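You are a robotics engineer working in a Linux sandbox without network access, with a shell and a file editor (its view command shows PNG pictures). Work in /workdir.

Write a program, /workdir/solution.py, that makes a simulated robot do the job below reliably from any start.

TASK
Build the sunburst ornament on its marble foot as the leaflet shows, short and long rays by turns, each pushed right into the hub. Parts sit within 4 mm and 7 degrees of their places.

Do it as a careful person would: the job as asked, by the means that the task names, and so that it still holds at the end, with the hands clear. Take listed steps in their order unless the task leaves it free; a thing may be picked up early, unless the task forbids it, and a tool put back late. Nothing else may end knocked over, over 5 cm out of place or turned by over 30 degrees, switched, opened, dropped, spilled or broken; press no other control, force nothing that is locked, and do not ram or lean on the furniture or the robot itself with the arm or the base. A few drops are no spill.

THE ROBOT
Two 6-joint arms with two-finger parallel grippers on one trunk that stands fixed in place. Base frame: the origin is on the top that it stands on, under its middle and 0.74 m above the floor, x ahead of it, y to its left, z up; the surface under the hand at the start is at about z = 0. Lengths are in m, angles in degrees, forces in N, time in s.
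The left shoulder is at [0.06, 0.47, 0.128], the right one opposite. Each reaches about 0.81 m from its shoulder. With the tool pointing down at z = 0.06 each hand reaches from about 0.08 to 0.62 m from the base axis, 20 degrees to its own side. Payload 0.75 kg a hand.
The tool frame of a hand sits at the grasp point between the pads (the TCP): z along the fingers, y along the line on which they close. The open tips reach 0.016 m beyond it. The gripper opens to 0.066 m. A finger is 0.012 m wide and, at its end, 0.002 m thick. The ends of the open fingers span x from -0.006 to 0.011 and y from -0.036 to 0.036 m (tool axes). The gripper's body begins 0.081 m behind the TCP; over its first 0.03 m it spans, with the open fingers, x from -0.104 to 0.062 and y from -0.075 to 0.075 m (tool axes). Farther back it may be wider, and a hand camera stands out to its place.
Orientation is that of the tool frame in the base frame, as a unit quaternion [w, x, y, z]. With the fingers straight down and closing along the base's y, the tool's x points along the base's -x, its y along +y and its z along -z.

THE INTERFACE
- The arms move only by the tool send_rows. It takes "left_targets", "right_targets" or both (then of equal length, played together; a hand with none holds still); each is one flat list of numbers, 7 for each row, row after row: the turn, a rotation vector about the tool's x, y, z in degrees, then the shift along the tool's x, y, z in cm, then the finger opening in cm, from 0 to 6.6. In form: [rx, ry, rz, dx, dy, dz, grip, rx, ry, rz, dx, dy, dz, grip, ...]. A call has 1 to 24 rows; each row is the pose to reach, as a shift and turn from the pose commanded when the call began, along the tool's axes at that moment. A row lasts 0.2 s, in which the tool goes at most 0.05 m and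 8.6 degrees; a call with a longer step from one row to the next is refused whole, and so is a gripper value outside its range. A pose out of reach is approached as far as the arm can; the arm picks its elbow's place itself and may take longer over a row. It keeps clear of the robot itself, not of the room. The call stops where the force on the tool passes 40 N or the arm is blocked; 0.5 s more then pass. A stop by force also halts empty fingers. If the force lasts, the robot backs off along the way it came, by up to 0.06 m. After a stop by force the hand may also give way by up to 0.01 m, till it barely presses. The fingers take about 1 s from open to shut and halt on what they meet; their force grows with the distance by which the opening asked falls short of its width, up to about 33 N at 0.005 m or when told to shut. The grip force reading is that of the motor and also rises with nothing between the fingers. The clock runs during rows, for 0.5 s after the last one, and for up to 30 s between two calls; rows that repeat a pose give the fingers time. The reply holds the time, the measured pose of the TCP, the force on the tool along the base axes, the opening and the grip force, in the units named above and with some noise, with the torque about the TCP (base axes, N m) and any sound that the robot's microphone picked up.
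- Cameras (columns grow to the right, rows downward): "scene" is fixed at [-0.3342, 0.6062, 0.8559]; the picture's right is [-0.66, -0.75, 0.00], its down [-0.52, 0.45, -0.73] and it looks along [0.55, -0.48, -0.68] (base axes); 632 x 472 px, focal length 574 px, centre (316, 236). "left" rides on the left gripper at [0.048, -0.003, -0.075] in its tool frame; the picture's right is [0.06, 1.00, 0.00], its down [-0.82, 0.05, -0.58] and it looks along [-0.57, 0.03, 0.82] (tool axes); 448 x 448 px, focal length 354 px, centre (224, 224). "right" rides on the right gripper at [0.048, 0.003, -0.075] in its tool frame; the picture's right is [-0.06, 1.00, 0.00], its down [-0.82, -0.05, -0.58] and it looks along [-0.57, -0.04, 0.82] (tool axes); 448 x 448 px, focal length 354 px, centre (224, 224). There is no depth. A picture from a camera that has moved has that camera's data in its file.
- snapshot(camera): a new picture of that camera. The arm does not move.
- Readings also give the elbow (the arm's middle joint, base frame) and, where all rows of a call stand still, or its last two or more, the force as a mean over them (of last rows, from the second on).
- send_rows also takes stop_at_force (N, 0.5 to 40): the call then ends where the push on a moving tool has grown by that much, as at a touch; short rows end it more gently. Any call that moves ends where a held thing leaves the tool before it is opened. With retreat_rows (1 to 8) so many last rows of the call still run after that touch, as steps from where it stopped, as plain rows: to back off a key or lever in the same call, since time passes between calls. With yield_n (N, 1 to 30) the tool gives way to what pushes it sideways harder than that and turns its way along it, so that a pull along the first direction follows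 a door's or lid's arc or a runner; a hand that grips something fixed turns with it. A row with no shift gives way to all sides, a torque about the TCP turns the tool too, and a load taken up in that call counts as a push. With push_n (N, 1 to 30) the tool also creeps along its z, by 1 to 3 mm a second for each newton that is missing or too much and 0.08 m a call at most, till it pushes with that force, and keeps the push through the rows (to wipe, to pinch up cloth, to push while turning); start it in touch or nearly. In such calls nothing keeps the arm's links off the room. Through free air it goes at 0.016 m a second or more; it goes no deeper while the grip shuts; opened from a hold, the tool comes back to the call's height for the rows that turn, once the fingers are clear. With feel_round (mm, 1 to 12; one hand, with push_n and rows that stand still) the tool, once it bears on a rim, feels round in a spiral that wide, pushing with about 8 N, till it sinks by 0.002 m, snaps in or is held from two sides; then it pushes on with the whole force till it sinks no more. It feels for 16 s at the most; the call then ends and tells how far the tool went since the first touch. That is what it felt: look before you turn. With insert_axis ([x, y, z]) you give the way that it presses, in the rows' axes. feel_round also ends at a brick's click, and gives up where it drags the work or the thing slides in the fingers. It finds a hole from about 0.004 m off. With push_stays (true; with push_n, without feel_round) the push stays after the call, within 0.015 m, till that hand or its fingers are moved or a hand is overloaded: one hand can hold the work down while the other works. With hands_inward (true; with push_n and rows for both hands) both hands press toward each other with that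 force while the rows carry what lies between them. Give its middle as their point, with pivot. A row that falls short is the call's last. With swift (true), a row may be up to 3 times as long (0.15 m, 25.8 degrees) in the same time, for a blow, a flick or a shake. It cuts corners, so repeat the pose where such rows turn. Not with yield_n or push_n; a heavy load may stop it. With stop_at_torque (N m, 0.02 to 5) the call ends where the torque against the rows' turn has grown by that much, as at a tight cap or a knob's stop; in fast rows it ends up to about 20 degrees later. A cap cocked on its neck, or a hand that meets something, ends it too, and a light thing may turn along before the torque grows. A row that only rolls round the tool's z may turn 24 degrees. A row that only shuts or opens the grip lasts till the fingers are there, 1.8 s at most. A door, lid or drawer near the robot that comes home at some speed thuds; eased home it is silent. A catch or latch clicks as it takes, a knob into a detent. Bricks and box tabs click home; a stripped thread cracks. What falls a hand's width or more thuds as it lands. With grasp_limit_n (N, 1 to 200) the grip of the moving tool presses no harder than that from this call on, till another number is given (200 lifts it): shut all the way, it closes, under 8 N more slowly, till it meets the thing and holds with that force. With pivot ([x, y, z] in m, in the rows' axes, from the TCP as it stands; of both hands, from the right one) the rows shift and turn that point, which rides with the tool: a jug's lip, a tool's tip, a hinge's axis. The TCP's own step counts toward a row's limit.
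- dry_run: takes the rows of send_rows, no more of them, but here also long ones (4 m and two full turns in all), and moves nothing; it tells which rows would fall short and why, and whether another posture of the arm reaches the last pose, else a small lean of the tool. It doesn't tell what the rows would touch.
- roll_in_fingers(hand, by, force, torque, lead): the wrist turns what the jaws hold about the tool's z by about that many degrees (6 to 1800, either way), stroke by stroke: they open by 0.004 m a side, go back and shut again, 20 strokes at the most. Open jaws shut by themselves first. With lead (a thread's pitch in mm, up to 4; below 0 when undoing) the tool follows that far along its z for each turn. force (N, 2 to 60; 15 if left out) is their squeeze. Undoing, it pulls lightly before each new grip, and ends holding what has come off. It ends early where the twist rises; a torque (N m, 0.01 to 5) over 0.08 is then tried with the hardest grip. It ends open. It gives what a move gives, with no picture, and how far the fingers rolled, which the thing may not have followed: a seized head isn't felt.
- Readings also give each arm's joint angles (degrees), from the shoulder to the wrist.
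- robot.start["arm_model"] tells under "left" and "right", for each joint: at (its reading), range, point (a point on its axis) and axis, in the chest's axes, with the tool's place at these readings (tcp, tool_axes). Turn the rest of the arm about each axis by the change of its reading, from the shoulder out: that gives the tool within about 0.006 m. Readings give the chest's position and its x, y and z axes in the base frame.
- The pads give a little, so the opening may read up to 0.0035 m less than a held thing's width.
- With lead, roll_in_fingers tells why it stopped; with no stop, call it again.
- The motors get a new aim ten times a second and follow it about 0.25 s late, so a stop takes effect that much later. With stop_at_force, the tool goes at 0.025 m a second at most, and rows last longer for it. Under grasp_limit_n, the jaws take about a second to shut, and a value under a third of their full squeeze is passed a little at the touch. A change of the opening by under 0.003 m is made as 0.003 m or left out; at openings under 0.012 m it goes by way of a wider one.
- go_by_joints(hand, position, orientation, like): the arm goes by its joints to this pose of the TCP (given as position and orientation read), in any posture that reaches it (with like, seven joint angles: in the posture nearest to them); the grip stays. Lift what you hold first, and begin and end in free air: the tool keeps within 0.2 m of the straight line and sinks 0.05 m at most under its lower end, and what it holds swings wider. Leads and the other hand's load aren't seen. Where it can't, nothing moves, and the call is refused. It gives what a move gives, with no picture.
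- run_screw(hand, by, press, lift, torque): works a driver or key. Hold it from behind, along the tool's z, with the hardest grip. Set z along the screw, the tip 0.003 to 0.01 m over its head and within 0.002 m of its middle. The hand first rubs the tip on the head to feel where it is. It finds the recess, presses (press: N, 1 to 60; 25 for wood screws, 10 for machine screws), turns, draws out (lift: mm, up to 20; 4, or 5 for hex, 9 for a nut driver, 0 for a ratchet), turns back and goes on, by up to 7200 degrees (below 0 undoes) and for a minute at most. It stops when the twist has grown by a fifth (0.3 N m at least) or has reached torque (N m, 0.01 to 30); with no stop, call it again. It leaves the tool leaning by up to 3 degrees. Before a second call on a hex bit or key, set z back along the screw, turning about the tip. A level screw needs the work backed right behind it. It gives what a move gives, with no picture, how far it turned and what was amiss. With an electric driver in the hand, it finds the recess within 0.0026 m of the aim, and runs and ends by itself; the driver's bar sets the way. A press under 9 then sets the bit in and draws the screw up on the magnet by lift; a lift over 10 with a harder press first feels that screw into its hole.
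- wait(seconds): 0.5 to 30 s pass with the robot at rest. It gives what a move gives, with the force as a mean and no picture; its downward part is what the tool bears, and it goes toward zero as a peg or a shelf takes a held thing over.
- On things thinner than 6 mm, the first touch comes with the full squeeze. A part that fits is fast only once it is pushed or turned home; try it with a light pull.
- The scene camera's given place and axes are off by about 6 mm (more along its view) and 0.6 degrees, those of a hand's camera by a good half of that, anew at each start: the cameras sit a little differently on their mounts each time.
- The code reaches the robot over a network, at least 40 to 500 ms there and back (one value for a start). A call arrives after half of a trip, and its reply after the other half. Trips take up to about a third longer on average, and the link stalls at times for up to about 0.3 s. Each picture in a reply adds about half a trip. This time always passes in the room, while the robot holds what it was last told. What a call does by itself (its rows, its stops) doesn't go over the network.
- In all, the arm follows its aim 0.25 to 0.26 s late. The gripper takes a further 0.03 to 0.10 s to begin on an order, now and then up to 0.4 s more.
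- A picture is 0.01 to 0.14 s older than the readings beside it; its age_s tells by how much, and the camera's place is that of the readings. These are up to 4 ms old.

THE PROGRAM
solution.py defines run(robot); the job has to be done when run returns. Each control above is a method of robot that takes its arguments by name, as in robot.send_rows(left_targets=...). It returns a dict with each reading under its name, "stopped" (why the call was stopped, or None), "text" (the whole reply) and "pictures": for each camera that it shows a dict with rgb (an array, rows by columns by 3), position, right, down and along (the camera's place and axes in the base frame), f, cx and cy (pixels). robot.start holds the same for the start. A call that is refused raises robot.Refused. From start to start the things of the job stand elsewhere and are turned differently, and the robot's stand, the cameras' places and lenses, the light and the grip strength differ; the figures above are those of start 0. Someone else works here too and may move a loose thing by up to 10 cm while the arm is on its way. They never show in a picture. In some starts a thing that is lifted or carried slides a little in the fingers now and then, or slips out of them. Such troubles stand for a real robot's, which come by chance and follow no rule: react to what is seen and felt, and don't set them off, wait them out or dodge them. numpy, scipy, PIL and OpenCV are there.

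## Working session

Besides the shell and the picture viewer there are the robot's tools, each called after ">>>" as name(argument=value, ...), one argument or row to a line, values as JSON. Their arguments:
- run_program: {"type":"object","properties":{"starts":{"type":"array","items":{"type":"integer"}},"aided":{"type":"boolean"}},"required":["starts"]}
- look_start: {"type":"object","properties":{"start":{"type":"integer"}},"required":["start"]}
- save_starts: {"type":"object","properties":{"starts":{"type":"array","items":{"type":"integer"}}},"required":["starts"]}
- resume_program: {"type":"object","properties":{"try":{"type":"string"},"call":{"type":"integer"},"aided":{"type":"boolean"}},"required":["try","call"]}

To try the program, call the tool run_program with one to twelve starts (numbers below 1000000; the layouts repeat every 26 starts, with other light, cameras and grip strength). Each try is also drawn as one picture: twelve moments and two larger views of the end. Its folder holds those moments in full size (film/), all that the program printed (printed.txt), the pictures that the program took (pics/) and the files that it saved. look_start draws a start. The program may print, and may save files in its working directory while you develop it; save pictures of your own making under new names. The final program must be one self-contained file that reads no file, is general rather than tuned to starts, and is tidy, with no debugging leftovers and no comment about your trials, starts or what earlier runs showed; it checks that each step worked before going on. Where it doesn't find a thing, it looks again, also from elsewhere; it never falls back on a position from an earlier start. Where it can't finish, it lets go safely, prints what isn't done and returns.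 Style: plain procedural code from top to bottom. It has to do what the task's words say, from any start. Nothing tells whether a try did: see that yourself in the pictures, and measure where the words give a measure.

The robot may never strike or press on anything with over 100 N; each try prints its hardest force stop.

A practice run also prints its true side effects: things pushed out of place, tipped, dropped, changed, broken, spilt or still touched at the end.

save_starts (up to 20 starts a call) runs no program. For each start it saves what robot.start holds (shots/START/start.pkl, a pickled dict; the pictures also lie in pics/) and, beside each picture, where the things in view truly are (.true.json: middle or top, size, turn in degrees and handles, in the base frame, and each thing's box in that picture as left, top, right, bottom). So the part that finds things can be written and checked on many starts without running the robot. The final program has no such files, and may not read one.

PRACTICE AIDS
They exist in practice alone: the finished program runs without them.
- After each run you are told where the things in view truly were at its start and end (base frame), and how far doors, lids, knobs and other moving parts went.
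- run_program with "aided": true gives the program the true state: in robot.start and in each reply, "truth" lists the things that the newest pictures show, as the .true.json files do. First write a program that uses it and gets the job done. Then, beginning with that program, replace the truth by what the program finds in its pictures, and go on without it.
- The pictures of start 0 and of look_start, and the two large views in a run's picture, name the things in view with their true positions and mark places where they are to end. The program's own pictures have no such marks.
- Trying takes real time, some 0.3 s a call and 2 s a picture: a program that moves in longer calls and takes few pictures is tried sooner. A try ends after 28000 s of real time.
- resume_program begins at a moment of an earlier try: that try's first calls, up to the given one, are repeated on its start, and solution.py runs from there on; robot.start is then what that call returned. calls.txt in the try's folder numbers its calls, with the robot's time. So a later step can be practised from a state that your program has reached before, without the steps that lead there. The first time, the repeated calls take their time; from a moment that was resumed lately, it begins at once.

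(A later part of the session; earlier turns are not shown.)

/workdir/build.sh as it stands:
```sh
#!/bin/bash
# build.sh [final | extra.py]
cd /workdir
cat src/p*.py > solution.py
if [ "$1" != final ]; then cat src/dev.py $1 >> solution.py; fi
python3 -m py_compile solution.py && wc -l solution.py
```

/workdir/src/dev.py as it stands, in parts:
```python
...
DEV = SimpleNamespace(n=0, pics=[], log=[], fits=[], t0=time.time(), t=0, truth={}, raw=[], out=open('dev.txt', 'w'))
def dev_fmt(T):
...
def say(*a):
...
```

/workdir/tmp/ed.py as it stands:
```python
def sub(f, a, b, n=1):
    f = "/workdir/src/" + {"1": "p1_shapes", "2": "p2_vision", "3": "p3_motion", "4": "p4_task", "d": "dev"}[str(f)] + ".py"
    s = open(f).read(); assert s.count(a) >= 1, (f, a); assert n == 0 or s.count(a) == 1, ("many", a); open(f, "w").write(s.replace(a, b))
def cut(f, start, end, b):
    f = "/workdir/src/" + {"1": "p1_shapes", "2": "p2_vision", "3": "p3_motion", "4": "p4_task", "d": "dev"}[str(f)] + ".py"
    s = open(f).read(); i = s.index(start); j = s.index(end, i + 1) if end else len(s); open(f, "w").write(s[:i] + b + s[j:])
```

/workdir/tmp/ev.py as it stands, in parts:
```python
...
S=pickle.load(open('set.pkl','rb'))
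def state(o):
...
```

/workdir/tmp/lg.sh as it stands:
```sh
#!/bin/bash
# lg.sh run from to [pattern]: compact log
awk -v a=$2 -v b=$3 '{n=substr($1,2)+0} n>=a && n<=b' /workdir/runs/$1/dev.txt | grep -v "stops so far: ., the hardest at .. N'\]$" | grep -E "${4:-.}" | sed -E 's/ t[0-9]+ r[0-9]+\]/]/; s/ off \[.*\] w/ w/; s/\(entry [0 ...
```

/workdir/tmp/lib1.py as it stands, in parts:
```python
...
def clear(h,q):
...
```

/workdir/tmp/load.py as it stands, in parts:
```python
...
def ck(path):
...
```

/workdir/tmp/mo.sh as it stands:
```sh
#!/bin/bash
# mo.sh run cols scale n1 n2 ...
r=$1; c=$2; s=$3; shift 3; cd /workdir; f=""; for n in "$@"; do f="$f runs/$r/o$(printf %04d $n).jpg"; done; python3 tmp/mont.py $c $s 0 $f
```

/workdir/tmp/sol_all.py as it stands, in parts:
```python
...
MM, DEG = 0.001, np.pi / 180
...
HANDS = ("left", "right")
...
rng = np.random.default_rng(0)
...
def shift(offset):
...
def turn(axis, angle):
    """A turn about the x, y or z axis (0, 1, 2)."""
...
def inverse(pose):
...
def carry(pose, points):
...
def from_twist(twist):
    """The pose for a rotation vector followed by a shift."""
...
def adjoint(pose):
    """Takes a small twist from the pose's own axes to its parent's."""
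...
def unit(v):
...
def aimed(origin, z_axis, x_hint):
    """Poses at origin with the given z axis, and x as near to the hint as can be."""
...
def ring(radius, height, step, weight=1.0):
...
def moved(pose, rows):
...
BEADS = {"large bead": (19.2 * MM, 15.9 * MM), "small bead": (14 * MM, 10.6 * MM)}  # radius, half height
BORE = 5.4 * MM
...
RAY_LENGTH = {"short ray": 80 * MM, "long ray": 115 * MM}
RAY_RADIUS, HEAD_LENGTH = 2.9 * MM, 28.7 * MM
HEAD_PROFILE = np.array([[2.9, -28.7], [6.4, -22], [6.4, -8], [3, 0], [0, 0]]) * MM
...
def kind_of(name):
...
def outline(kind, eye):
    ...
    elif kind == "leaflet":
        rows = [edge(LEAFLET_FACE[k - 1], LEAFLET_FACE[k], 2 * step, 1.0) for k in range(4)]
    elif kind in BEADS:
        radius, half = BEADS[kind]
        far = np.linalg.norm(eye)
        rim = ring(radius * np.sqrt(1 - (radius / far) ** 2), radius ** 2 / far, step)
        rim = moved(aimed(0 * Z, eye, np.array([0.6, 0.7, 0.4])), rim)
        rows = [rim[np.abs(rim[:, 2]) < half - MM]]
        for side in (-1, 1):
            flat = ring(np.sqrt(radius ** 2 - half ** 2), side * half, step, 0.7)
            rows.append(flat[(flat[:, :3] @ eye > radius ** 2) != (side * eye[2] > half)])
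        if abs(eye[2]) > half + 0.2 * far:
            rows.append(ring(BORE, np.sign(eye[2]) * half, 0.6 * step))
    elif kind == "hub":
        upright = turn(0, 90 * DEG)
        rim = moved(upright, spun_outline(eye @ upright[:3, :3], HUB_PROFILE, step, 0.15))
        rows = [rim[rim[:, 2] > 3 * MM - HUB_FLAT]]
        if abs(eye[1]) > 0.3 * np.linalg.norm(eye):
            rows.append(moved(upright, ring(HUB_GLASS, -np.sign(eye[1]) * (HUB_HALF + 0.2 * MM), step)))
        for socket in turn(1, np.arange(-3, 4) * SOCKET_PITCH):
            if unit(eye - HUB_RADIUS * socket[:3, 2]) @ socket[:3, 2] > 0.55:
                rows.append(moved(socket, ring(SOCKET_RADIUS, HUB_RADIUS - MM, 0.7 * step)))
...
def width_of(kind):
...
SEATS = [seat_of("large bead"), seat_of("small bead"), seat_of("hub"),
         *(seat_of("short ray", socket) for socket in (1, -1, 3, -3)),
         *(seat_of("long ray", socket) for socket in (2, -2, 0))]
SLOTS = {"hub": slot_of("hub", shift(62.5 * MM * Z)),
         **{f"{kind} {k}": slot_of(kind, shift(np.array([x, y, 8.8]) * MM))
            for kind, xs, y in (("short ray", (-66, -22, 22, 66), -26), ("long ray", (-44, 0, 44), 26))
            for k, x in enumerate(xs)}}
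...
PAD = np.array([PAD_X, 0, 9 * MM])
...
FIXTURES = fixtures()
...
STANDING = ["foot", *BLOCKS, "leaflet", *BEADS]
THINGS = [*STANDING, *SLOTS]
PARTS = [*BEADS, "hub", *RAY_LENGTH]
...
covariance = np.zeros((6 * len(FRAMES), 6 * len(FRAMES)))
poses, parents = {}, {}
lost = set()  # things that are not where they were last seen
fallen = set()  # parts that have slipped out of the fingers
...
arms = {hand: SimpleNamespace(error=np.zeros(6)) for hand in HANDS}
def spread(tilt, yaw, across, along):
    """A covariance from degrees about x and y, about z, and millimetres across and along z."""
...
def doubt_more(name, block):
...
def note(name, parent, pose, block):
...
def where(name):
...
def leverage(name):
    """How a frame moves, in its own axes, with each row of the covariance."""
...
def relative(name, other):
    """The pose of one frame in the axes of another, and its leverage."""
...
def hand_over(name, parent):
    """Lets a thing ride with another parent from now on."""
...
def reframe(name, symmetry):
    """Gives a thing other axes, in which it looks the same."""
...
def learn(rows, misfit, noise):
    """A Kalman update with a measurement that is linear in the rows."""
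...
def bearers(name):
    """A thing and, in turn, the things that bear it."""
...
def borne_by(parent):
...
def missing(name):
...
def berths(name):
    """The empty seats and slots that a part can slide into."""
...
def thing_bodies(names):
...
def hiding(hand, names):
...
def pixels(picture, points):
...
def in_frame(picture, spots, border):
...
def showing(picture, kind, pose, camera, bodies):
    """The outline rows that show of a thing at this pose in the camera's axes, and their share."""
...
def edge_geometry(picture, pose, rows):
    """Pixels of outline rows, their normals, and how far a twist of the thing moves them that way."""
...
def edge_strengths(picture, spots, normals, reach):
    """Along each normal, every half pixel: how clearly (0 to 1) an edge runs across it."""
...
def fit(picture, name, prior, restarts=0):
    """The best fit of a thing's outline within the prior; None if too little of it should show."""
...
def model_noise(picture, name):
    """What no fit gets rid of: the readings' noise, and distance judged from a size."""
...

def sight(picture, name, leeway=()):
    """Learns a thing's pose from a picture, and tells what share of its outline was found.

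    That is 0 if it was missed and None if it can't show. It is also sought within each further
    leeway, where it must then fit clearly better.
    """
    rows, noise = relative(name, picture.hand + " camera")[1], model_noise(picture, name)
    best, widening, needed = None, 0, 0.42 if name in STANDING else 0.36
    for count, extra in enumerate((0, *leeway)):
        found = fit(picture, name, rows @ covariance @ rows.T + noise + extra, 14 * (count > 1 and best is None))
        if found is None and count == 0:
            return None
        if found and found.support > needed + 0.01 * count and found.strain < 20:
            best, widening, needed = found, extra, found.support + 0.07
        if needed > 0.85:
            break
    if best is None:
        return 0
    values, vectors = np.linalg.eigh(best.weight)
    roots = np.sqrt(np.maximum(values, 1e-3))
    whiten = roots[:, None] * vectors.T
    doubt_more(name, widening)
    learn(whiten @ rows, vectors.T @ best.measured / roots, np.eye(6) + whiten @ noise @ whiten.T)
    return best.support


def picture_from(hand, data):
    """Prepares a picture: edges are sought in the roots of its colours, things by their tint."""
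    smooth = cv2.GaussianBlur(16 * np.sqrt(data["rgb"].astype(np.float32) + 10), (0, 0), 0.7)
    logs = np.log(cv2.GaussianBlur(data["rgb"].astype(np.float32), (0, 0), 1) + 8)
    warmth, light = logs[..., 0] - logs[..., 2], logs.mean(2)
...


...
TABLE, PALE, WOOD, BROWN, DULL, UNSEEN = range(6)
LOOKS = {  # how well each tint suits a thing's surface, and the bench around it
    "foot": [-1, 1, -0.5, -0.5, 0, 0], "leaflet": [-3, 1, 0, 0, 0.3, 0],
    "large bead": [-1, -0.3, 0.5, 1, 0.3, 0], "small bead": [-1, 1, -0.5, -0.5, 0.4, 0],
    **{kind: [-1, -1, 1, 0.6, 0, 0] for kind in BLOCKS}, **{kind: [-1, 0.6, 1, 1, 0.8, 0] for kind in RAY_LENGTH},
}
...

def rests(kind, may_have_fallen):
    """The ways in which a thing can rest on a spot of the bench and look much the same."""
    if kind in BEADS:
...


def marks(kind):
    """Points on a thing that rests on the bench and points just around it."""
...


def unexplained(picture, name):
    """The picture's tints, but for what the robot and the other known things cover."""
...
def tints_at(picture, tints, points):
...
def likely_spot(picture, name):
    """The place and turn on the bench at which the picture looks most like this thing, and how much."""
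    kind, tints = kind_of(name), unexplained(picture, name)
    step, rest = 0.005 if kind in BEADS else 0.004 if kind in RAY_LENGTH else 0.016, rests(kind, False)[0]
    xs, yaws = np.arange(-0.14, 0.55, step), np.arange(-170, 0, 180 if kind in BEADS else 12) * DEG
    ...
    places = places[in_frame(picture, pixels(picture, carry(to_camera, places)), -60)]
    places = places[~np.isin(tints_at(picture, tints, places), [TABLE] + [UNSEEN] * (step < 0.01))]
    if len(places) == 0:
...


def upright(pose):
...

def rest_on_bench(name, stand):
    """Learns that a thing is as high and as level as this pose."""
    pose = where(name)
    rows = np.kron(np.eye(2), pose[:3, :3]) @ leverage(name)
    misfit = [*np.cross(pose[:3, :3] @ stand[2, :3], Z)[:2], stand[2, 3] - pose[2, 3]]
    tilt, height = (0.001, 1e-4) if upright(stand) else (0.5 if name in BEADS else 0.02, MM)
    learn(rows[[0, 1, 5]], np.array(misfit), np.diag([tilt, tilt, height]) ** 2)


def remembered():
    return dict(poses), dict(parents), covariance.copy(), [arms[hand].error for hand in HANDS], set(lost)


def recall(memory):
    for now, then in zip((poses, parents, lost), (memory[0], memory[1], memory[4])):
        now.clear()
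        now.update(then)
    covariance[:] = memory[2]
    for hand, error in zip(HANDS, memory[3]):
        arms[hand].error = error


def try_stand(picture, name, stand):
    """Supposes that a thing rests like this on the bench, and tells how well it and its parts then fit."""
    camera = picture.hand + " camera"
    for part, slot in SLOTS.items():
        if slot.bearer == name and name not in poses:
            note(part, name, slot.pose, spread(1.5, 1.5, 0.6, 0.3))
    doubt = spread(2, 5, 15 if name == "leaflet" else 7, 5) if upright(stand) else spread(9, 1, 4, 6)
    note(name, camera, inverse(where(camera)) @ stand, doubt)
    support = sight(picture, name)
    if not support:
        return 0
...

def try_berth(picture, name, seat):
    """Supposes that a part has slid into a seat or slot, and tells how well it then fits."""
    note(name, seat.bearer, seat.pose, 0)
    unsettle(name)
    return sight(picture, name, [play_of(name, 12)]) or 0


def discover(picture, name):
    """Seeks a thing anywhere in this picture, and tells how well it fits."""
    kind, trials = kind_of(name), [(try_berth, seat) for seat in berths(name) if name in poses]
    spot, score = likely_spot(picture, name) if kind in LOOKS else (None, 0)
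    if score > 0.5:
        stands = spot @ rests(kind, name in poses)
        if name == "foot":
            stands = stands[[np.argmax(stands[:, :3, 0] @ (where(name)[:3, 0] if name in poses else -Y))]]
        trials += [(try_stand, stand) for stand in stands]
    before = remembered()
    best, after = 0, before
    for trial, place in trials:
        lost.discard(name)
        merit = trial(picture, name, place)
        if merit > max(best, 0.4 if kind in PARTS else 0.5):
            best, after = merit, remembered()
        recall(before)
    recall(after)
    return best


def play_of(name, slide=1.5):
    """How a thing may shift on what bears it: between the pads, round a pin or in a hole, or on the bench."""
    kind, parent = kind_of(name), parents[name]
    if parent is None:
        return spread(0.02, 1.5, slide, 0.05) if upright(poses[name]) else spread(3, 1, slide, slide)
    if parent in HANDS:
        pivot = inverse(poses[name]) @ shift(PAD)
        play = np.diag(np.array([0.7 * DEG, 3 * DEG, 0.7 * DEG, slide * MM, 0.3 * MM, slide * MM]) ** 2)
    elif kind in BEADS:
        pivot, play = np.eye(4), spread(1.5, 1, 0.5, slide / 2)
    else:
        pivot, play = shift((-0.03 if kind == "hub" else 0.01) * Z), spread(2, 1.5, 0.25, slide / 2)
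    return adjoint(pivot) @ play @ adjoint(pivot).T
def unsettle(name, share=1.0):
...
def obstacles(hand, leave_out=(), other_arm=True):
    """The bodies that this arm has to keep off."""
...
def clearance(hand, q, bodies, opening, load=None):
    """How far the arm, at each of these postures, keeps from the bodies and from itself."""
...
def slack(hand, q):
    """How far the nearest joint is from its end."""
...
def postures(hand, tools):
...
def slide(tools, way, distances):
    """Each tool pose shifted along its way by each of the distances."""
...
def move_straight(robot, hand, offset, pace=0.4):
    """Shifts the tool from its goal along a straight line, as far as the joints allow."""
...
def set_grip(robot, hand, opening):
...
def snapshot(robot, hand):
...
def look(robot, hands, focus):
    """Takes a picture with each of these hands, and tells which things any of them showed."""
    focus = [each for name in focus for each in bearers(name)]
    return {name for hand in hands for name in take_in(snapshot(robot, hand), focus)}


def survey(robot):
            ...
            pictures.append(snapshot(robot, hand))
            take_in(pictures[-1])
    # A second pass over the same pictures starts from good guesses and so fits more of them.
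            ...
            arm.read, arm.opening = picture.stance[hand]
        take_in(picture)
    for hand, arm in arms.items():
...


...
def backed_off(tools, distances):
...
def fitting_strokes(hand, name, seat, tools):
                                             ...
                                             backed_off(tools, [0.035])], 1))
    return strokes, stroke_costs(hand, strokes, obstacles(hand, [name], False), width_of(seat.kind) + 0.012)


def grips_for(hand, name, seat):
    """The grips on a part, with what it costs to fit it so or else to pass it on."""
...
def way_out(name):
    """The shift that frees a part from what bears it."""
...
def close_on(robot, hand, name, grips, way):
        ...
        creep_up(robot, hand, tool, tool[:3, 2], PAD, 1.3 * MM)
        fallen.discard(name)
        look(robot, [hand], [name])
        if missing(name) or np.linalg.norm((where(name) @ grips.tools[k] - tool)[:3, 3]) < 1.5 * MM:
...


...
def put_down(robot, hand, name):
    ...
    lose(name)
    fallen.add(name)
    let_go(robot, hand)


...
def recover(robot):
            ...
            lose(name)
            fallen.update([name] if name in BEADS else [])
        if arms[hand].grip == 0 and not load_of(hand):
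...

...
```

View /workdir/tmp/m.png

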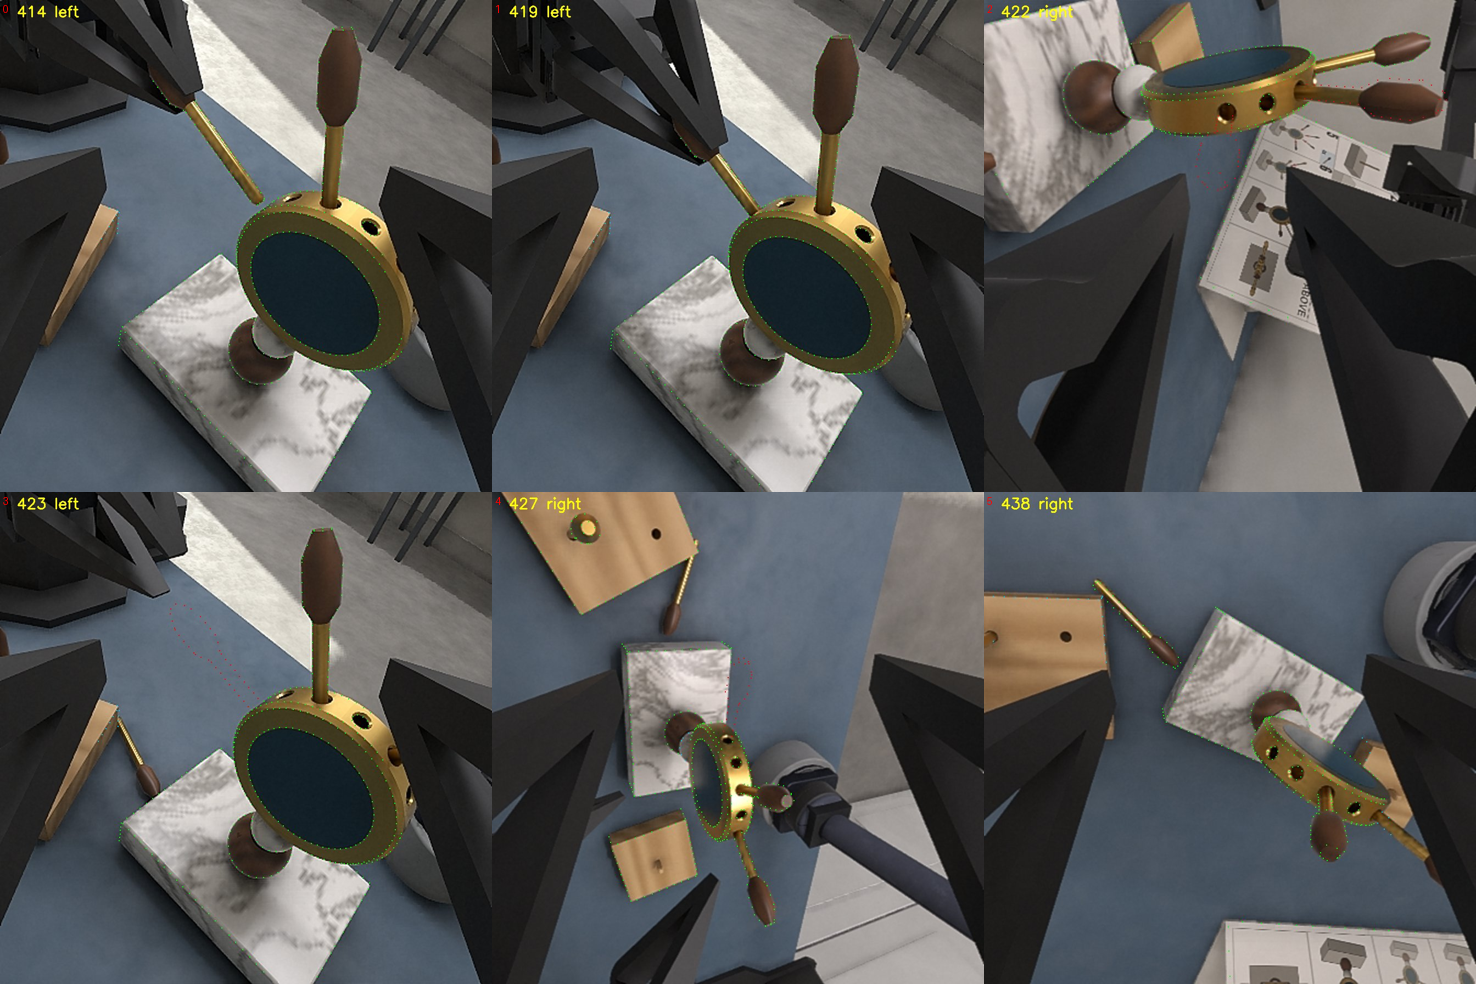

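```bash
cd /workdir; sed -n '417,423p' runs/022_start7/calls.txt | cut -c1-150; cat tmp/x_push.py | head -20; cat > tmp/x_rel.py <<'E'
def dev_raw(run, n):
    raw = pickle.load(open(f"/workdir/runs/{run}/raw.pkl", "rb")); _, h, m, a = [r for r in raw if r[0] == n][0]; DEV.n = n
    for g in HANDS: vars(arms[g]).update(a[g])
    recall(m)
def dev_main(robot):
    dev_raw("022_start7", 419); hand = "right"; name = "short ray 0"; DEV.last = robot.start
    look(robot, ["left"], [name]); hand_over(name, "hub"); unsettle(name, 1.5)
    def rep(): say("ray in tool", dev_fmt(relative(name, hand)[0] @ shift(0.065 * Z)), "up in tool", where(hand)[2, :3], DEV.last["right_contact_force"])
    rep(); set_grip(robot, hand, arms[hand].opening + 0.014); look(robot, ["left", "right"], [name]); rep()
    for _ in range(4):
        move_straight(robot, hand, -0.01 * where(hand)[:3, 2]); look(robot, ["left", "right"], [name]); rep()
E
./build.sh tmp/x_rel.py
```

```text
417 781.1 s send_rows
418 782.5 s send_rows
419 782.5 s snapshot
420 785.0 s send_rows
421 786.7 s send_rows
422 786.8 s snapshot
423 788.6 s snapshot


def dev_main(robot):
    dev_load("/workdir/runs/019_start12/ck0408.pkl"); hear(robot.start)
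    name, seat = "long ray 1", SEATS[-1]
    tools, costs = grips_on("long ray")
    costs = np.where(np.abs(tools[0 * np.arange(len(tools)), 0, 2, 3] * 0 + tools[:, 0, 2, 3]) > 0.09, costs, np.inf)
    hand = min(HANDS, key=lambda h: plan_grip(h, name, costs, -0.02 * Z).costs.min())
    park(robot, OTHER[hand])
    close_on(robot, hand, name, costs, -0.02 * Z)
    take_over(hand, name); DEV.seat = seat
    eyes = [where(hand + " camera")[:3, 3]]
    watch(robot, hand, name, seat, np.array([joints(hand)] * 2), eyes)
    look(robot, [OTHER[hand]], [name, "hub"])
    for stop in (-3, -15, -25, -32, -39, -46):
        try:
            tool = place_of(seat) @ shift(stop * MM * Z) @ inverse(poses[name])
            follow(robot, hand, postures(hand, tool[None]), 0.3)
        except Failed as e:
            say(e); break
2162 solution.py
```

>>> resume_program(
  try="022_start7",
  call=419,
)

```text
start 7: the program ran to its end; ended at 809 s after 16 calls; force stops 0; side effects: none; picture: runs/023_start7/film.png
truly, at the start (base frame, m): small bead middle [0.147, 0.276, 0.011], turned -40.0 degrees; round hub middle [0.163, 0.071, 0.064], turned -80.0 degrees; long ray middle [0.216, -0.252, 0.066], turned -62.0 degrees; short ray middle [0.18, -0.293, 0.049], turned -62.0 degrees; long ray middle [0.234, -0.29, 0.066], turned -62.0 degrees; short ray middle [0.201, -0.332, 0.049], turned -62.0 degrees; long ray middle [0.259, -0.327, 0.066], turned -62.0 degrees; short ray middle [0.221, -0.371, 0.049], turned -62.0 degrees; leaflet middle [0.444, 0.234, 0.133], turned -80.0 degrees; ray holder middle [0.213, -0.301, 0.014], turned -62.0 degrees
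truly, at the end (base frame, m): large bead middle [0.14, -0.101, 0.048], turned -93.0 degrees; small bead middle [0.14, -0.1, 0.075], turned 5.0 degrees; round hub middle [0.14, -0.1, 0.126], turned -90.0 degrees; short ray middle [0.001, -0.101, 0.005], turned 69.0 degrees; short ray middle [0.18, -0.293, 0.049], turned -62.0 degrees; long ray middle [0.234, -0.29, 0.066], turned -62.0 degrees; short ray middle [0.14, -0.075, 0.18], turned -19.0 degrees; long ray middle [0.259, -0.327, 0.066], turned -62.0 degrees; short ray middle [0.141, -0.127, 0.179], turned -44.0 degrees; ray holder middle [0.213, -0.301, 0.014], turned -62.0 degrees; marble foot middle [0.14, -0.1, 0.053], turned -90.0 degrees; hub holder middle [0.161, 0.07, 0.019], turned -80.0 degrees; leaflet middle [0.444, 0.234, 0.133], turned -80.0 degrees
```

```bash
cd /workdir; grep -E "ray in tool|pic" runs/023_start7/dev.txt | sed -E 's/(lr[0-9]|sr[123]|hub|foot|leaflet|hubH|rH|largebead|smallbead):[0-9.\/]+ ?//g' | cut -c1-200; tmp/mo.sh 023_start7 4 0.47 420 422 425 428 423 426 429 432
```

```text
[420 t0 r931] pic 420 left sr0:0.77/4 sr0:0.76/1 sr0:0.74/1 sr0:0.76/1 
[420 t0 r931] ray in tool [2.61 0.17 4.37] rot [ 119.63 -132.46   -2.14] up in tool [ 0.09  0.94 -0.32] [-5.8, -16.6, 2.2]
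[422 t785 r938] pic 422 left sr0:0.78/1 sr0:0.74/0 sr0:0.74/1 sr0:0.77/1 
[423 t785 r942] pic 423 right sr0:0.65/2 sr0:0.67/0 sr0:0.66/0 sr0:0.66/0 
[423 t785 r942] ray in tool [ 2.45 -5.87  0.51] rot [ 116.74 -130.78    2.88] up in tool [ 0.1   0.94 -0.32] [-5.1, -6.5, 0.8]
[425 t790 r947] pic 425 left sr0:0.61/2 sr0:0.58/1 sr0:0.76/4 sr0:0.70/5 
[426 t790 r952] pic 426 right sr0:0.62/2 sr0:0.63/1 sr0:0.60/1 sr0:0.60/0 
[426 t790 r952] ray in tool [ 0.69 -6.7   2.29] rot [ 115.68 -130.57    5.12] up in tool [ 0.09  0.94 -0.33] [4.0, 10.1, -1.2]
[428 t794 r961] pic 428 left sr0:0.48/2 sr0:0.54/1 sr0:0.69/5 sr0:0.69/8 
[429 t794 r969] pic 429 right sr0:0.65/2 sr0:0.65/1 sr0:0.65/1 sr0:0.65/0 
[429 t794 r969] ray in tool [ 0.4  -6.59  2.97] rot [ 116.84 -131.55    4.09] up in tool [ 0.09  0.94 -0.32] [4.4, 8.6, -0.6]
[431 t798 r980] pic 431 left sr0:0.04/0 sr0:0.06/1 sr0:0.08/3 sr0:0.12/3 
[432 t798 r986] pic 432 right sr0:0.10/1 sr0:0.09/1 sr0:0.16/12 sr0:0.16/2 
[432 t798 r986] ray in tool [ 0.28 -6.56 13.26] rot [ 116.83 -131.71    4.01] up in tool [ 0.1   0.94 -0.32] [5.2, 8.5, -0.4]
[434 t806 r994] pic 434 left sr0:0.03/1 sr0:0.04/2 sr0:0.05/2 sr0:0.07/1 
[435 t806 r1000] pic 435 right sr0:0.07/2 sr0:0.12/9 sr0:0.13/2 sr0:0.13/5 
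[435 t806 r1000] ray in tool [ 0.02 -4.91 22.74] rot [ 116.2  -132.12    4.26] up in tool [ 0.1   0.94 -0.33] [6.9, 3.3, -1.6]
```

View /workdir/tmp/m.png

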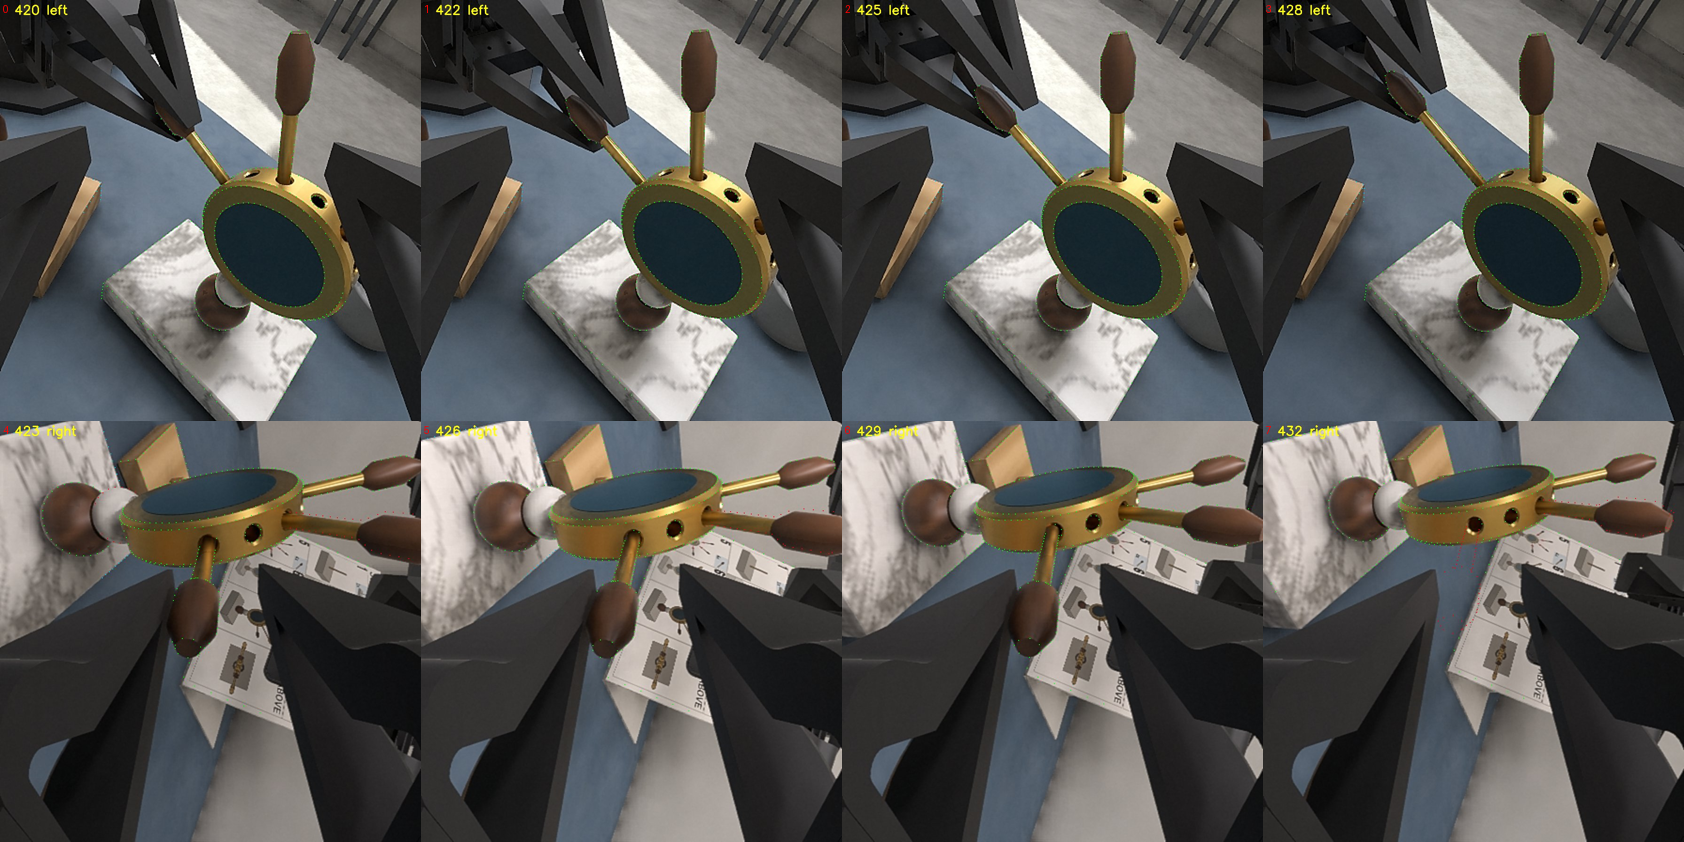

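```bash
cd /workdir/tmp; ls ../runs/022_start3/ck* | tail -8; cat > t33.py <<'E'
from load import *
ck('/workdir/runs/022_start3/ck0471.pkl'); n='short ray 2'
print(parents[n],poses[n],lost)
seat=SEATS[6]
for h in HANDS:
    g=grips_for(h,n,seat); print(h,np.isfinite(g.costs).sum(),len(g.costs))
    there=where(n)@g.tools; st=postures(h,np.concatenate([backed_off(there,[0.04,0.018,0]),slide(there,way_out(n),[1])],1))
    ok=(slack(h,st).min(1)>0)&(there[:,2,2]<-0.3); print('reach',ok.sum())
    i=np.flatnonzero(ok)
    for nm,b in (('bench',FIXTURES[:1]),('ray',thing_bodies([n])),('all',obstacles(h,[],False))):
        gap=clearance(h,st[i].reshape(-1,6),b,g.opening).reshape(len(i),-1).min(1); print(nm,np.sort(gap)[::-1][:400:40]*1000)
E
python3 t33.py
```

```text
../runs/022_start3/ck0330.pkl
../runs/022_start3/ck0391.pkl
../runs/022_start3/ck0414.pkl
../runs/022_start3/ck0471.pkl
../runs/022_start3/ck0502.pkl
../runs/022_start3/ck0530.pkl
../runs/022_start3/ck0559.pkl
../runs/022_start3/ck0568.pkl
None [[ 0.    -1.     0.02   0.17 ]
 [ 0.058  0.02   0.998 -0.499]
 [-0.998  0.001  0.058  0.003]
 [ 0.     0.     0.     1.   ]] set()
left 3360 3360
reach 0Traceback (most recent call last):
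  File "/workdir/tmp/t33.py", line 11, in <module>
    gap=clearance(h,st[i].reshape(-1,6),b,g.opening).reshape(len(i),-1).min(1); print(nm,np.sort(gap)[::-1][:400:40]*1000)
        ~~~~~~~~~~~~~~~~~~~~~~~~~~~~~~~~~~~~~~~~~~~~~~~~~~~~^^^^^^^^^^^
ValueError: cannot reshape array of size 0 into shape (0,newaxis)
```

```bash
cd /workdir; W=250 tmp/lg.sh 022_start3 409 424 | grep -v mouth; tmp/mo.sh 022_start3 3 0.55 $(awk '{n=substr($1,2)+0} n>=414 && n<=424' runs/022_start3/dev.txt | grep -oE "pic [0-9]+" | cut -c5-)
```

```text
[409] pic 409 left foot:0.48/31 foot:0.68/2 foot:0.68/1 foot:0.68/2 hub:0.50/3 hub:0.53/1 hub:0.53/1 hub:0.53/0 sr0:0.77/4 sr1:0.52/6 sr2:0.25/0 sr2:0.26/1 sr2:0.33/1 sr2:0.34/1 sr3:0.71/1 lr1:0.67/4 lr2:0.69/3
[409] seen [ 0.86 1.26 25.7 ] tilt 0.2 +-0.88
[409] PUTDOWN short ray 2 right
[411] go put_down right [ 27. 7. 122. 41. 50. 80.] cost 1.9 best 1.9 of 297
[413] grip right 26 -> 25.6 mm 0.1 N
[414] TROUBLE Failed("the short ray can't be lined up") lost {'short ray 2'}
[414] CHECKPOINT recovered
[414] SEARCH short ray 2
[418] grip right 66 -> 65.6 mm 0.1 N
[418] go move_to_view right [ 29. -25. 122. 16. 75. 42.] cost 0.6 best 0.6 of 143
[419] pic 419 right sr2:0.26/1 sr2:0.38/1 <discover short ray 2 0.00>
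[421] go move_to_view right [ 42. -7. 108. -7. 97. 75.] cost 0.6 best 0.6 of 139
[422] ROOM ['short ray 1', 'short ray 2'] None 34s
[422] PICK short ray 1 right
[422] pic 422 right sr2:0.51/1 sr2:0.52/0 <discover short ray 2 0.48>
[423] grip right 29 -> 28.4 mm 0.0 N
```

View /workdir/tmp/m.png

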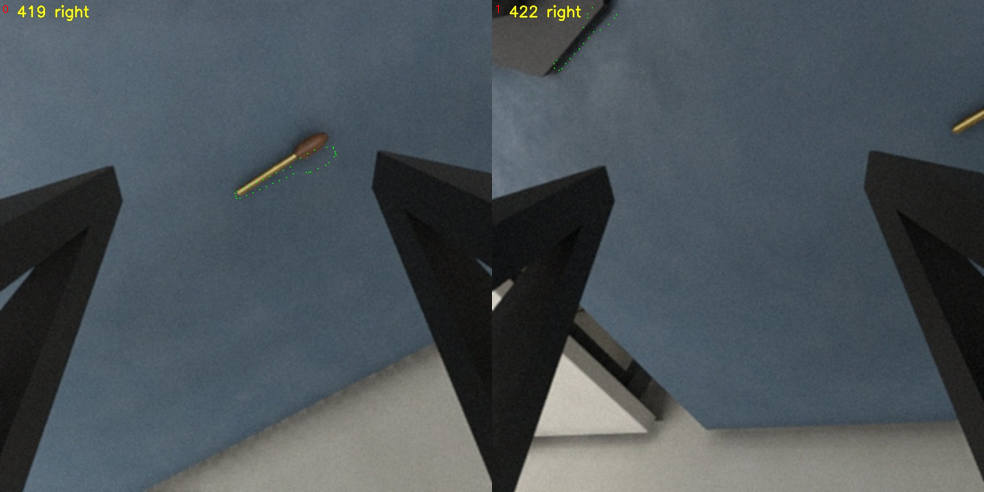

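```bash
cd /workdir; cp -r src src_022; cd tmp; python3 - <<'E'
from ed import *
sub(1,'''        for side in (-1, 1):
            flat = ring(np.sqrt(radius ** 2 - half ** 2), side * half, step, 0.7)
            rows.append(flat[(flat[:, :3] @ eye > radius ** 2) != (side * eye[2] > half)])
        if abs(eye[2]) > half + 0.2 * far:
            rows.append(ring(BORE, np.sign(eye[2]) * half, 0.6 * step))
''','''        for side in (-1, 1):
            flat = ring(np.sqrt(radius ** 2 - half ** 2), side * half, step, 0.8)
            rows.append(flat[(flat[:, :3] @ eye > radius ** 2) | (side * eye[2] > half)])
        if abs(eye[2]) > half + 0.15 * far:
            rows.append(ring(BORE, np.sign(eye[2]) * half, 0.6 * step))
''')
cut(2,'def sight(picture','def picture_from','''def sight(picture, name, restarts=0):
    """Learns a thing's pose from a picture, and tells what share of its outline was found.

    That is 0 if it was missed and None if it can't show.
    """
    rows, noise = relative(name, picture.hand + " camera")[1], model_noise(picture, name)
    best = fit(picture, name, rows @ covariance @ rows.T + noise, restarts)
    if best is None:
        return None
    if best.support < (0.42 if name in STANDING else 0.36) or best.strain > 20:
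        return 0
    values, vectors = np.linalg.eigh(best.weight)
    roots = np.sqrt(np.maximum(values, 1e-3))
    whiten = roots[:, None] * vectors.T
    learn(whiten @ rows, vectors.T @ best.measured / roots, np.eye(6) + whiten @ noise @ whiten.T)
    return best.support


def bore_turns(picture, name):
    """The turns of a bead at which the rims of a flat and of the bore lie best on edges."""
    (radius, half), pose = BEADS[name], relative(name, picture.hand + " camera")[0]
    eye, count = inverse(pose)[:3, 3], 700
    size = radius / np.linalg.norm(eye) * picture.focal
    if size < 15 or not in_frame(picture, pixels(picture, pose[:3, 3]), 0):
        return []
    rims = np.vstack([ring(np.sqrt(radius ** 2 - half ** 2), half, radius / 7), ring(BORE, half, 2 * MM)])
    turns = aimed(np.zeros((count, 3)), unit(rng.normal(size=(count, 3))) + 0.5 * unit(eye), X)
    eyes = eye @ turns[:, :3, :3]
    show = (eyes[:, 2:] > half) | (eyes @ rims[:, :3].T > radius ** 2)
    spots, normals, _ = edge_geometry(picture, pose, np.vstack([moved(each, rims) for each in turns]))
    strengths = edge_strengths(picture, spots, normals, 2 + int(size / 30))[1].max(1).reshape(count, -1)
    scores, best = ((strengths - 0.45) * show).sum(1), []
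    for _ in range(3):
        best.append(turns[scores.argmax()])
        scores[turns[:, :3, 2] @ best[-1][:3, 2] > 0.98] = -np.inf
    return best


def play_of(name, slide=1.5):
    """How a thing may shift on what bears it: between the pads, round a pin or in a hole, or on the bench."""
    kind, parent, swing = kind_of(name), parents[name], 1.5 + slide
    if parent is None:
        return spread(0.02, swing / 2, slide, 0.05) if upright(poses[name]) else spread(swing, 1, slide, slide)
    if parent in HANDS:
        pivot, roll = inverse(poses[name]) @ shift(PAD), swing / 2 if kind in BEADS else 0.7
        play = np.diag(np.array([roll * DEG, swing * DEG, roll * DEG, slide * MM, 0.3 * MM, slide * MM]) ** 2)
    elif kind in BEADS:
        pivot, play = np.eye(4), spread(1.5, 1, 0.5, slide / 2)
    else:
        pivot, play = shift((-0.03 if kind == "hub" else 0.01) * Z), spread(1.5 + swing / 6, swing / 2, 0.25, slide / 2)
    return adjoint(pivot) @ play @ adjoint(pivot).T


def unsettle(name, share=1.0):
    doubt_more(name, share ** 2 * play_of(name))


def remembered():
    return dict(poses), dict(parents), covariance.copy(), [arms[hand].error for hand in HANDS], set(lost)


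def recall(memory):
    for now, then in zip((poses, parents, lost), (memory[0], memory[1], memory[4])):
        now.clear()
        now.update(then)
    covariance[:] = memory[2]
    for hand, error in zip(HANDS, memory[3]):
        arms[hand].error = error


def mishaps(pictures, name):
    """What may have become of a thing: a turn, a leeway, the picture to start with and how unlikely that is."""
    for leeway, odds in ((2 * play_of(name), 0.06), (play_of(name, 9), 0.1)):
        for picture in pictures:
            yield np.eye(4), leeway, picture, odds
    for picture in pictures if name in BEADS and parents[name] != "foot" else []:
        for change in bore_turns(picture, name):
            yield change, spread(4, 1, 2, 2), picture, 0.13


def track(pictures, name):
    """Sights a thing in each picture; it is taken to have shifted if that fits them all clearly better."""
    def merit_of(shares):
        return sum(max(share, 0.3) for share in shares if share is not None)

    before, best = remembered(), [sight(picture, name) for picture in pictures]
    shown = [picture for picture, share in zip(pictures, best) if share is not None]
    most, after = merit_of(best), remembered()
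    recall(before)
    for change, leeway, first, odds in list(mishaps(shown, name)) if most < 0.76 * len(shown) else []:
        if most + odds < 0.85 * len(shown):
            reframe(name, change)
            doubt_more(name, leeway)
            found = sight(first, name, 14 * (odds == 0.1 and 0 in best))
            shares = [found if picture is first else sight(picture, name) for picture in pictures] if found else []
            if found and merit_of(shares) - odds > most:
                most, best, after = merit_of(shares) - odds, shares, remembered()
            recall(before)
    recall(after)
    return best


''')
cut(2,'def rests(kind','def marks','''def rests(kind):
    """The ways in which a thing can rest on a spot of the bench and look much the same."""
    if kind in BEADS:
        return shift([BEADS[kind][1] * Z])
    if kind in RAY_LENGTH:
        slope = (HEAD_PROFILE[1, 0] - RAY_RADIUS) / (RAY_LENGTH[kind] + HEAD_PROFILE[1, 1])
        return turn(2, [0, np.pi]) @ shift([-RAY_LENGTH[kind] / 2, 0, RAY_RADIUS]) @ turn(1, np.pi / 2 - slope)
    return turn(2, np.radians({"hub holder": [0, 90], "leaflet": [0]}.get(kind, [0, 180])))


''')
sub(2,'rests(kind, False)[0]','rests(kind)[0]')
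sub(2,'''    places = places[~np.isin(''','''    if name in poses and kind not in PARTS:
        places = places[np.linalg.norm(places - where(name)[:3, 3], axis=1) < 0.16]
    places = places[~np.isin(''')
sub(2,'[-1, 0.6, 1, 1, 0.8, 0] for kind in RAY_LENGTH','[-1, 0.5, 1, 1, 0.3, 0] for kind in RAY_LENGTH')
cut(2,'def rest_on_bench','def try_berth','''def rest_on_bench(name, stand):
    """Learns that a thing is as high and as level as this pose."""
    pose = where(name)
    rows = np.kron(np.eye(2), pose[:3, :3]) @ leverage(name)
    misfit = [*np.cross(pose[:3, :3] @ stand[2, :3], Z)[:2], stand[2, 3] - pose[2, 3]]
    tilt, height = (0.001, 1e-4) if upright(stand) else (0.02, MM)
    learn(rows[[0, 1, 5]], np.array(misfit), np.diag([tilt, tilt, height]) ** 2)


def try_stand(picture, name, stand):
    """Supposes that a thing rests like this on the bench, and tells how well it and its parts then fit."""
    camera, kind = picture.hand + " camera", kind_of(name)
    for part, slot in SLOTS.items():
        if slot.bearer == name and name not in poses:
            note(part, name, slot.pose, spread(1.5, 1.5, 0.6, 0.3))
    middle = adjoint(shift(RAY_LENGTH.get(kind, 0) / 2 * Z))
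    doubt = spread(2, 5, 15 if name == "leaflet" else 7, 5) if upright(stand) else spread(5, 1, 3, 6)
    note(name, camera, inverse(where(camera)) @ stand, middle @ doubt @ middle.T)
    support = sight(picture, name, 4 * (kind in RAY_LENGTH))
    if name in fallen and name in BEADS:
        support = track([picture], name)[0]
    if not support:
        return 0
    shown = showing(picture, kind, poses[name], where(camera), hiding(picture.hand, [name]))[1]
    hand_over(name, None)
    if name not in BEADS or upright(poses[name]):
        rest_on_bench(name, stand)
    parts = [share for share in (sight(picture, part) for part in borne_by(name)) if share is not None]
    return ((support + np.mean(parts)) / 2 if parts else support) * min(0.4 + shown, 1)


''')
cut(2,'def try_berth',None,'''def try_berth(picture, name, seat):
    """Supposes that a part has slid into a seat or slot, and tells how well it then fits."""
    note(name, seat.bearer, seat.pose, 0)
    unsettle(name)
    return (track([picture], name)[0] or 0) - 0.05


def discover(picture, name):
    """Seeks a thing anywhere in this picture, and tells how well it fits."""
    kind, trials = kind_of(name), [(try_berth, seat) for seat in berths(name) if name in poses]
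    spot, score = likely_spot(picture, name) if kind in LOOKS else (None, 0)
    if score > 0.5:
        stands = spot @ rests(kind)
        if name == "foot":
            stands = stands[[np.argmax(stands[:, :3, 0] @ (where(name)[:3, 0] if name in poses else -Y))]]
        trials += [(try_stand, stand) for stand in stands]
    before = remembered()
    best, after = 0, before
    for trial, place in trials:
        lost.discard(name)
        merit = trial(picture, name, place)
        if merit > max(best, 0.4 if kind in PARTS else 0.5):
            best, after = merit, remembered()
        recall(before)
    recall(after)
    return best


def gone(picture, name):
    """Whether the picture shows the bare bench where a thing should stand."""
    tints = tints_at(picture, unexplained(picture, name), carry(where(name), marks(kind_of(name))[0]))
    return np.mean(tints == TABLE) > 0.5


def take_in(pictures, focus=()):
    """Learns from pictures of one moment where everything stands, and tells which things they showed."""
    seen = set()
    for name in THINGS:
        shares = []
        if not missing(name):
            shares = track(pictures, name) if name in focus else [sight(picture, name) for picture in pictures]
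        if shares and not any(shares) and parents[name] is None and kind_of(name) in LOOKS:
            lost.update(name for picture, share in zip(pictures, shares) if share == 0 and gone(picture, name))
        sought = name in lost or name in STANDING and name not in poses
        if any(shares) or sought and any(discover(picture, name) for picture in pictures):
            seen.add(name)
    return seen
''')
sub(4,'''    focus = [each for name in focus for each in bearers(name)]
    return {name for hand in hands for name in take_in(snapshot(robot, hand), focus)}''','''    return take_in([snapshot(robot, hand) for hand in hands], [each for name in focus for each in bearers(name)])''')
sub(4,'take_in(pictures[-1])','take_in(pictures[-1:])')
sub(4,'take_in(picture)','take_in([picture])',0)
sub(4,'        fallen.discard(name)\n','')
sub(4,'''    set_grip(robot, hand, arms[hand].opening + 0.014)
    move_straight''','''    """Opens the fingers as widely as there is room, so that they drag nothing along, and backs off."""
    stroke, bodies = postures(hand, backed_off(where(hand), [0, 0.02])), obstacles(hand)
    set_grip(robot, hand, max(arms[hand].opening + np.array([0.012, 0.018, 0.024, 0.03]), key=lambda opening: min(
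        clearance(hand, stroke, bodies, opening).min(), 0.005) + 0.05 * opening))
    move_straight''')
sub(4,'width_of(seat.kind) + 0.012)','width_of(seat.kind) + 0.02)')
sub(4,'''        fallen.update([name] if name in BEADS else [])''','''        fallen.add(name)''')
E
grep -n "fallen" ../src/*.py | cut -c1-150
```

```text
../src/dev.py:99:DEV_KEEP = ("fallen", "origins")
../src/p2_vision.py:15:fallen = set()  # parts that have slipped out of the fingers
../src/p2_vision.py:558:    if name in fallen and name in BEADS:
../src/p4_task.py:314:    fallen.add(name)
../src/p4_task.py:586:            fallen.add(name)
```

```bash
cd /workdir/tmp; python3 - <<'E'
from ed import *
cut(2,'def mishaps','def track','''def mishaps(pictures, name, missed):
    """What may have become of a thing: a turn, a leeway, the picture and restarts to seek it with, and the odds."""
    for leeway, restarts, odds in ((2 * play_of(name), 0, 0.06), (play_of(name, 9), 14 * missed, 0.1)):
        for picture in pictures:
            yield np.eye(4), leeway, picture, restarts, odds
    for picture in pictures if name in BEADS and parents[name] != "foot" else []:
        for change in bore_turns(picture, name):
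            yield change, spread(4, 1, 2, 2), picture, 0, 0.13


''')
sub(2,'''    for change, leeway, first, odds in list(mishaps(shown, name)) if most < 0.76 * len(shown) else []:
        if most + odds < 0.85 * len(shown):
''','''    for change, leeway, first, restarts, odds in mishaps(shown, name, 0 in best):
        if most + odds < 0.84 * len(shown):
''')
sub(2,'14 * (odds == 0.1 and 0 in best)','restarts')
E
cat > t34.py <<'E'
from ev import *
from multiprocessing import Pool
def one(k):
    a,b=S[k],S[k+1]; pb=state(b); pa=state(a); name=a[3]; out=[]
    if not np.allclose(a[6][a[2]]['read'],b[6][a[2]]['read'],atol=1e-3) or a[2]==b[2]: return None
    take_in([pa,pb],[]); m=remembered(); true=poses[name]
    for ang in (0,13,30,75):
        for pics in ([pa],[pa,pb]):
            recall(m); ax=turn(2,rng.uniform(0,7))[:3,0]; poses[name]=true@from_twist(np.r_[ax*ang*DEG,rng.normal(size=3)*0.0005]); t=time.time()
            unsettle(name,0.3); s=track(pics,name); out.append(f"{np.degrees(np.arccos(min(1,abs(poses[name][:3,2]@true[:3,2])))):4.0f}")
            if ang==0 and len(pics)==2: s0=np.array(s,float).round(2); t0=time.time()-t
        out.append('|')
    return f"{a[0]} {a[1]} {name[:5]} {s0} {t0:.1f}s "+''.join(out)
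if __name__=='__main__':
    with Pool(2) as P:
        for r in P.map(one,[k for k in range(0,len(S),2) if 'bead' in S[k][3]]):
            if r: print(r)
E
export OMP_NUM_THREADS=1 OPENBLAS_NUM_THREADS=1; time python3 t34.py
```

```text
/019_start1 47 large [0.6  0.54] 2.4s    1   1|   1   1|   2   1|   4   1|
/019_start1 92 small [0.7  0.68] 3.5s    1   1|   1   0|   1   0|  88   1|
019_start12 72 large [0.61 0.69] 3.0s    0   2|   1   0|  29   0|   3   1|
019_start12 126 small [ nan 0.77] 0.3s    0   0|  13   0|  30   0|  75   0|
019_start15 67 large [0.6 0.7] 1.8s    1   1|   2   1|   2   1|   2   1|
019_start15 112 small [0.48 0.53] 1.7s    5   3|   5   3|  30   3|  75   3|
019_start16 48 large [0.71 0.51] 2.3s    0   0|  13   0|  30  69|   7   0|
019_start17 66 large [0.42 0.63] 2.0s    0   0|  13   0|  30   1|  75  75|
019_start17 115 small [0.69 0.65] 2.2s    0   1|   1   0|  67   1|   2   0|
019_start21 86 large [0.58 0.74] 2.4s    1   1|   1   1|   1   1|  75   1|
019_start21 128 small [0.6  0.53] 2.1s    0   1|   1   1|   1   0|   1   0|
019_start23 86 large [0.67 0.74] 1.5s    0   0|   0   0|  82   1|   0   0|
019_start23 124 small [0.75 0.68] 1.3s    0   0|   3   0|   6   0|   5   0|
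019_start24 48 large [0.77 0.53] 1.6s    0  80|  13   2|  35   1|   1   1|
019_start24 95 small [0.8  0.62] 1.5s    0   0|   1   1|   1   0|   1   0|
/019_start3 58 large [0.51 0.43] 1.5s    0   0|   7  76|  30  75|  75  75|
/019_start3 93 small [0.48 0.45] 2.0s    1   1|  30   2|  23   2|  30   2|
/019_start6 51 large [0.77 0.54] 2.4s    0   1|   0   0|  26   1|   0   0|
/019_start6 91 small [0.54 0.59] 1.2s    1   1|   3   2|  89   1|  82   1|
/019_start7 47 large [0.7  0.59] 1.6s    0   0|   0   0|   0   0|   0   0|
/019_start7 84 small [0.76 0.62] 1.8s    0   0|   1   1|   1   1|   0   0|
/019_start9 65 large [0.54 0.66] 1.3s    1   0|  63   1|  67   0|  64   1|
/019_start9 101 small [0.62 0.6 ] 1.2s    0   0|   0   0|   1   0|   1   0|
/022_start0 145 large [0.86 0.66] 2.5s   21  21|  21  21|  21  21|  21  21|
/022_start0 224 small [0.63 0.76] 1.4s    0   0|   0   0|   2   0|   0   0|
/022_start2 47 large [0.49 0.73] 1.4s   69   2|  69   1|  89  83|  75  67|
/022_start2 106 small [0.58 0.73] 1.3s    0   0|   0   0|  87   0|   2   2|
/022_start3 46 large [0.47 0.75] 1.4s   76   0|  79   2|  76   2|  75   2|
/022_start3 135 small [0.52 0.6 ] 2.3s    1   1|   0   1|   1   1|   1   0|
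/022_start7 70 large [0.54 0.63] 1.6s   69   0|  88   0|  69   1|  75   0|
/022_start7 279 small [0.7  0.77] 1.1s    0   0|   0   0|   0   0|   2   1|
real	3m13.270s
user	5m58.695s
sys	0m11.145s
```

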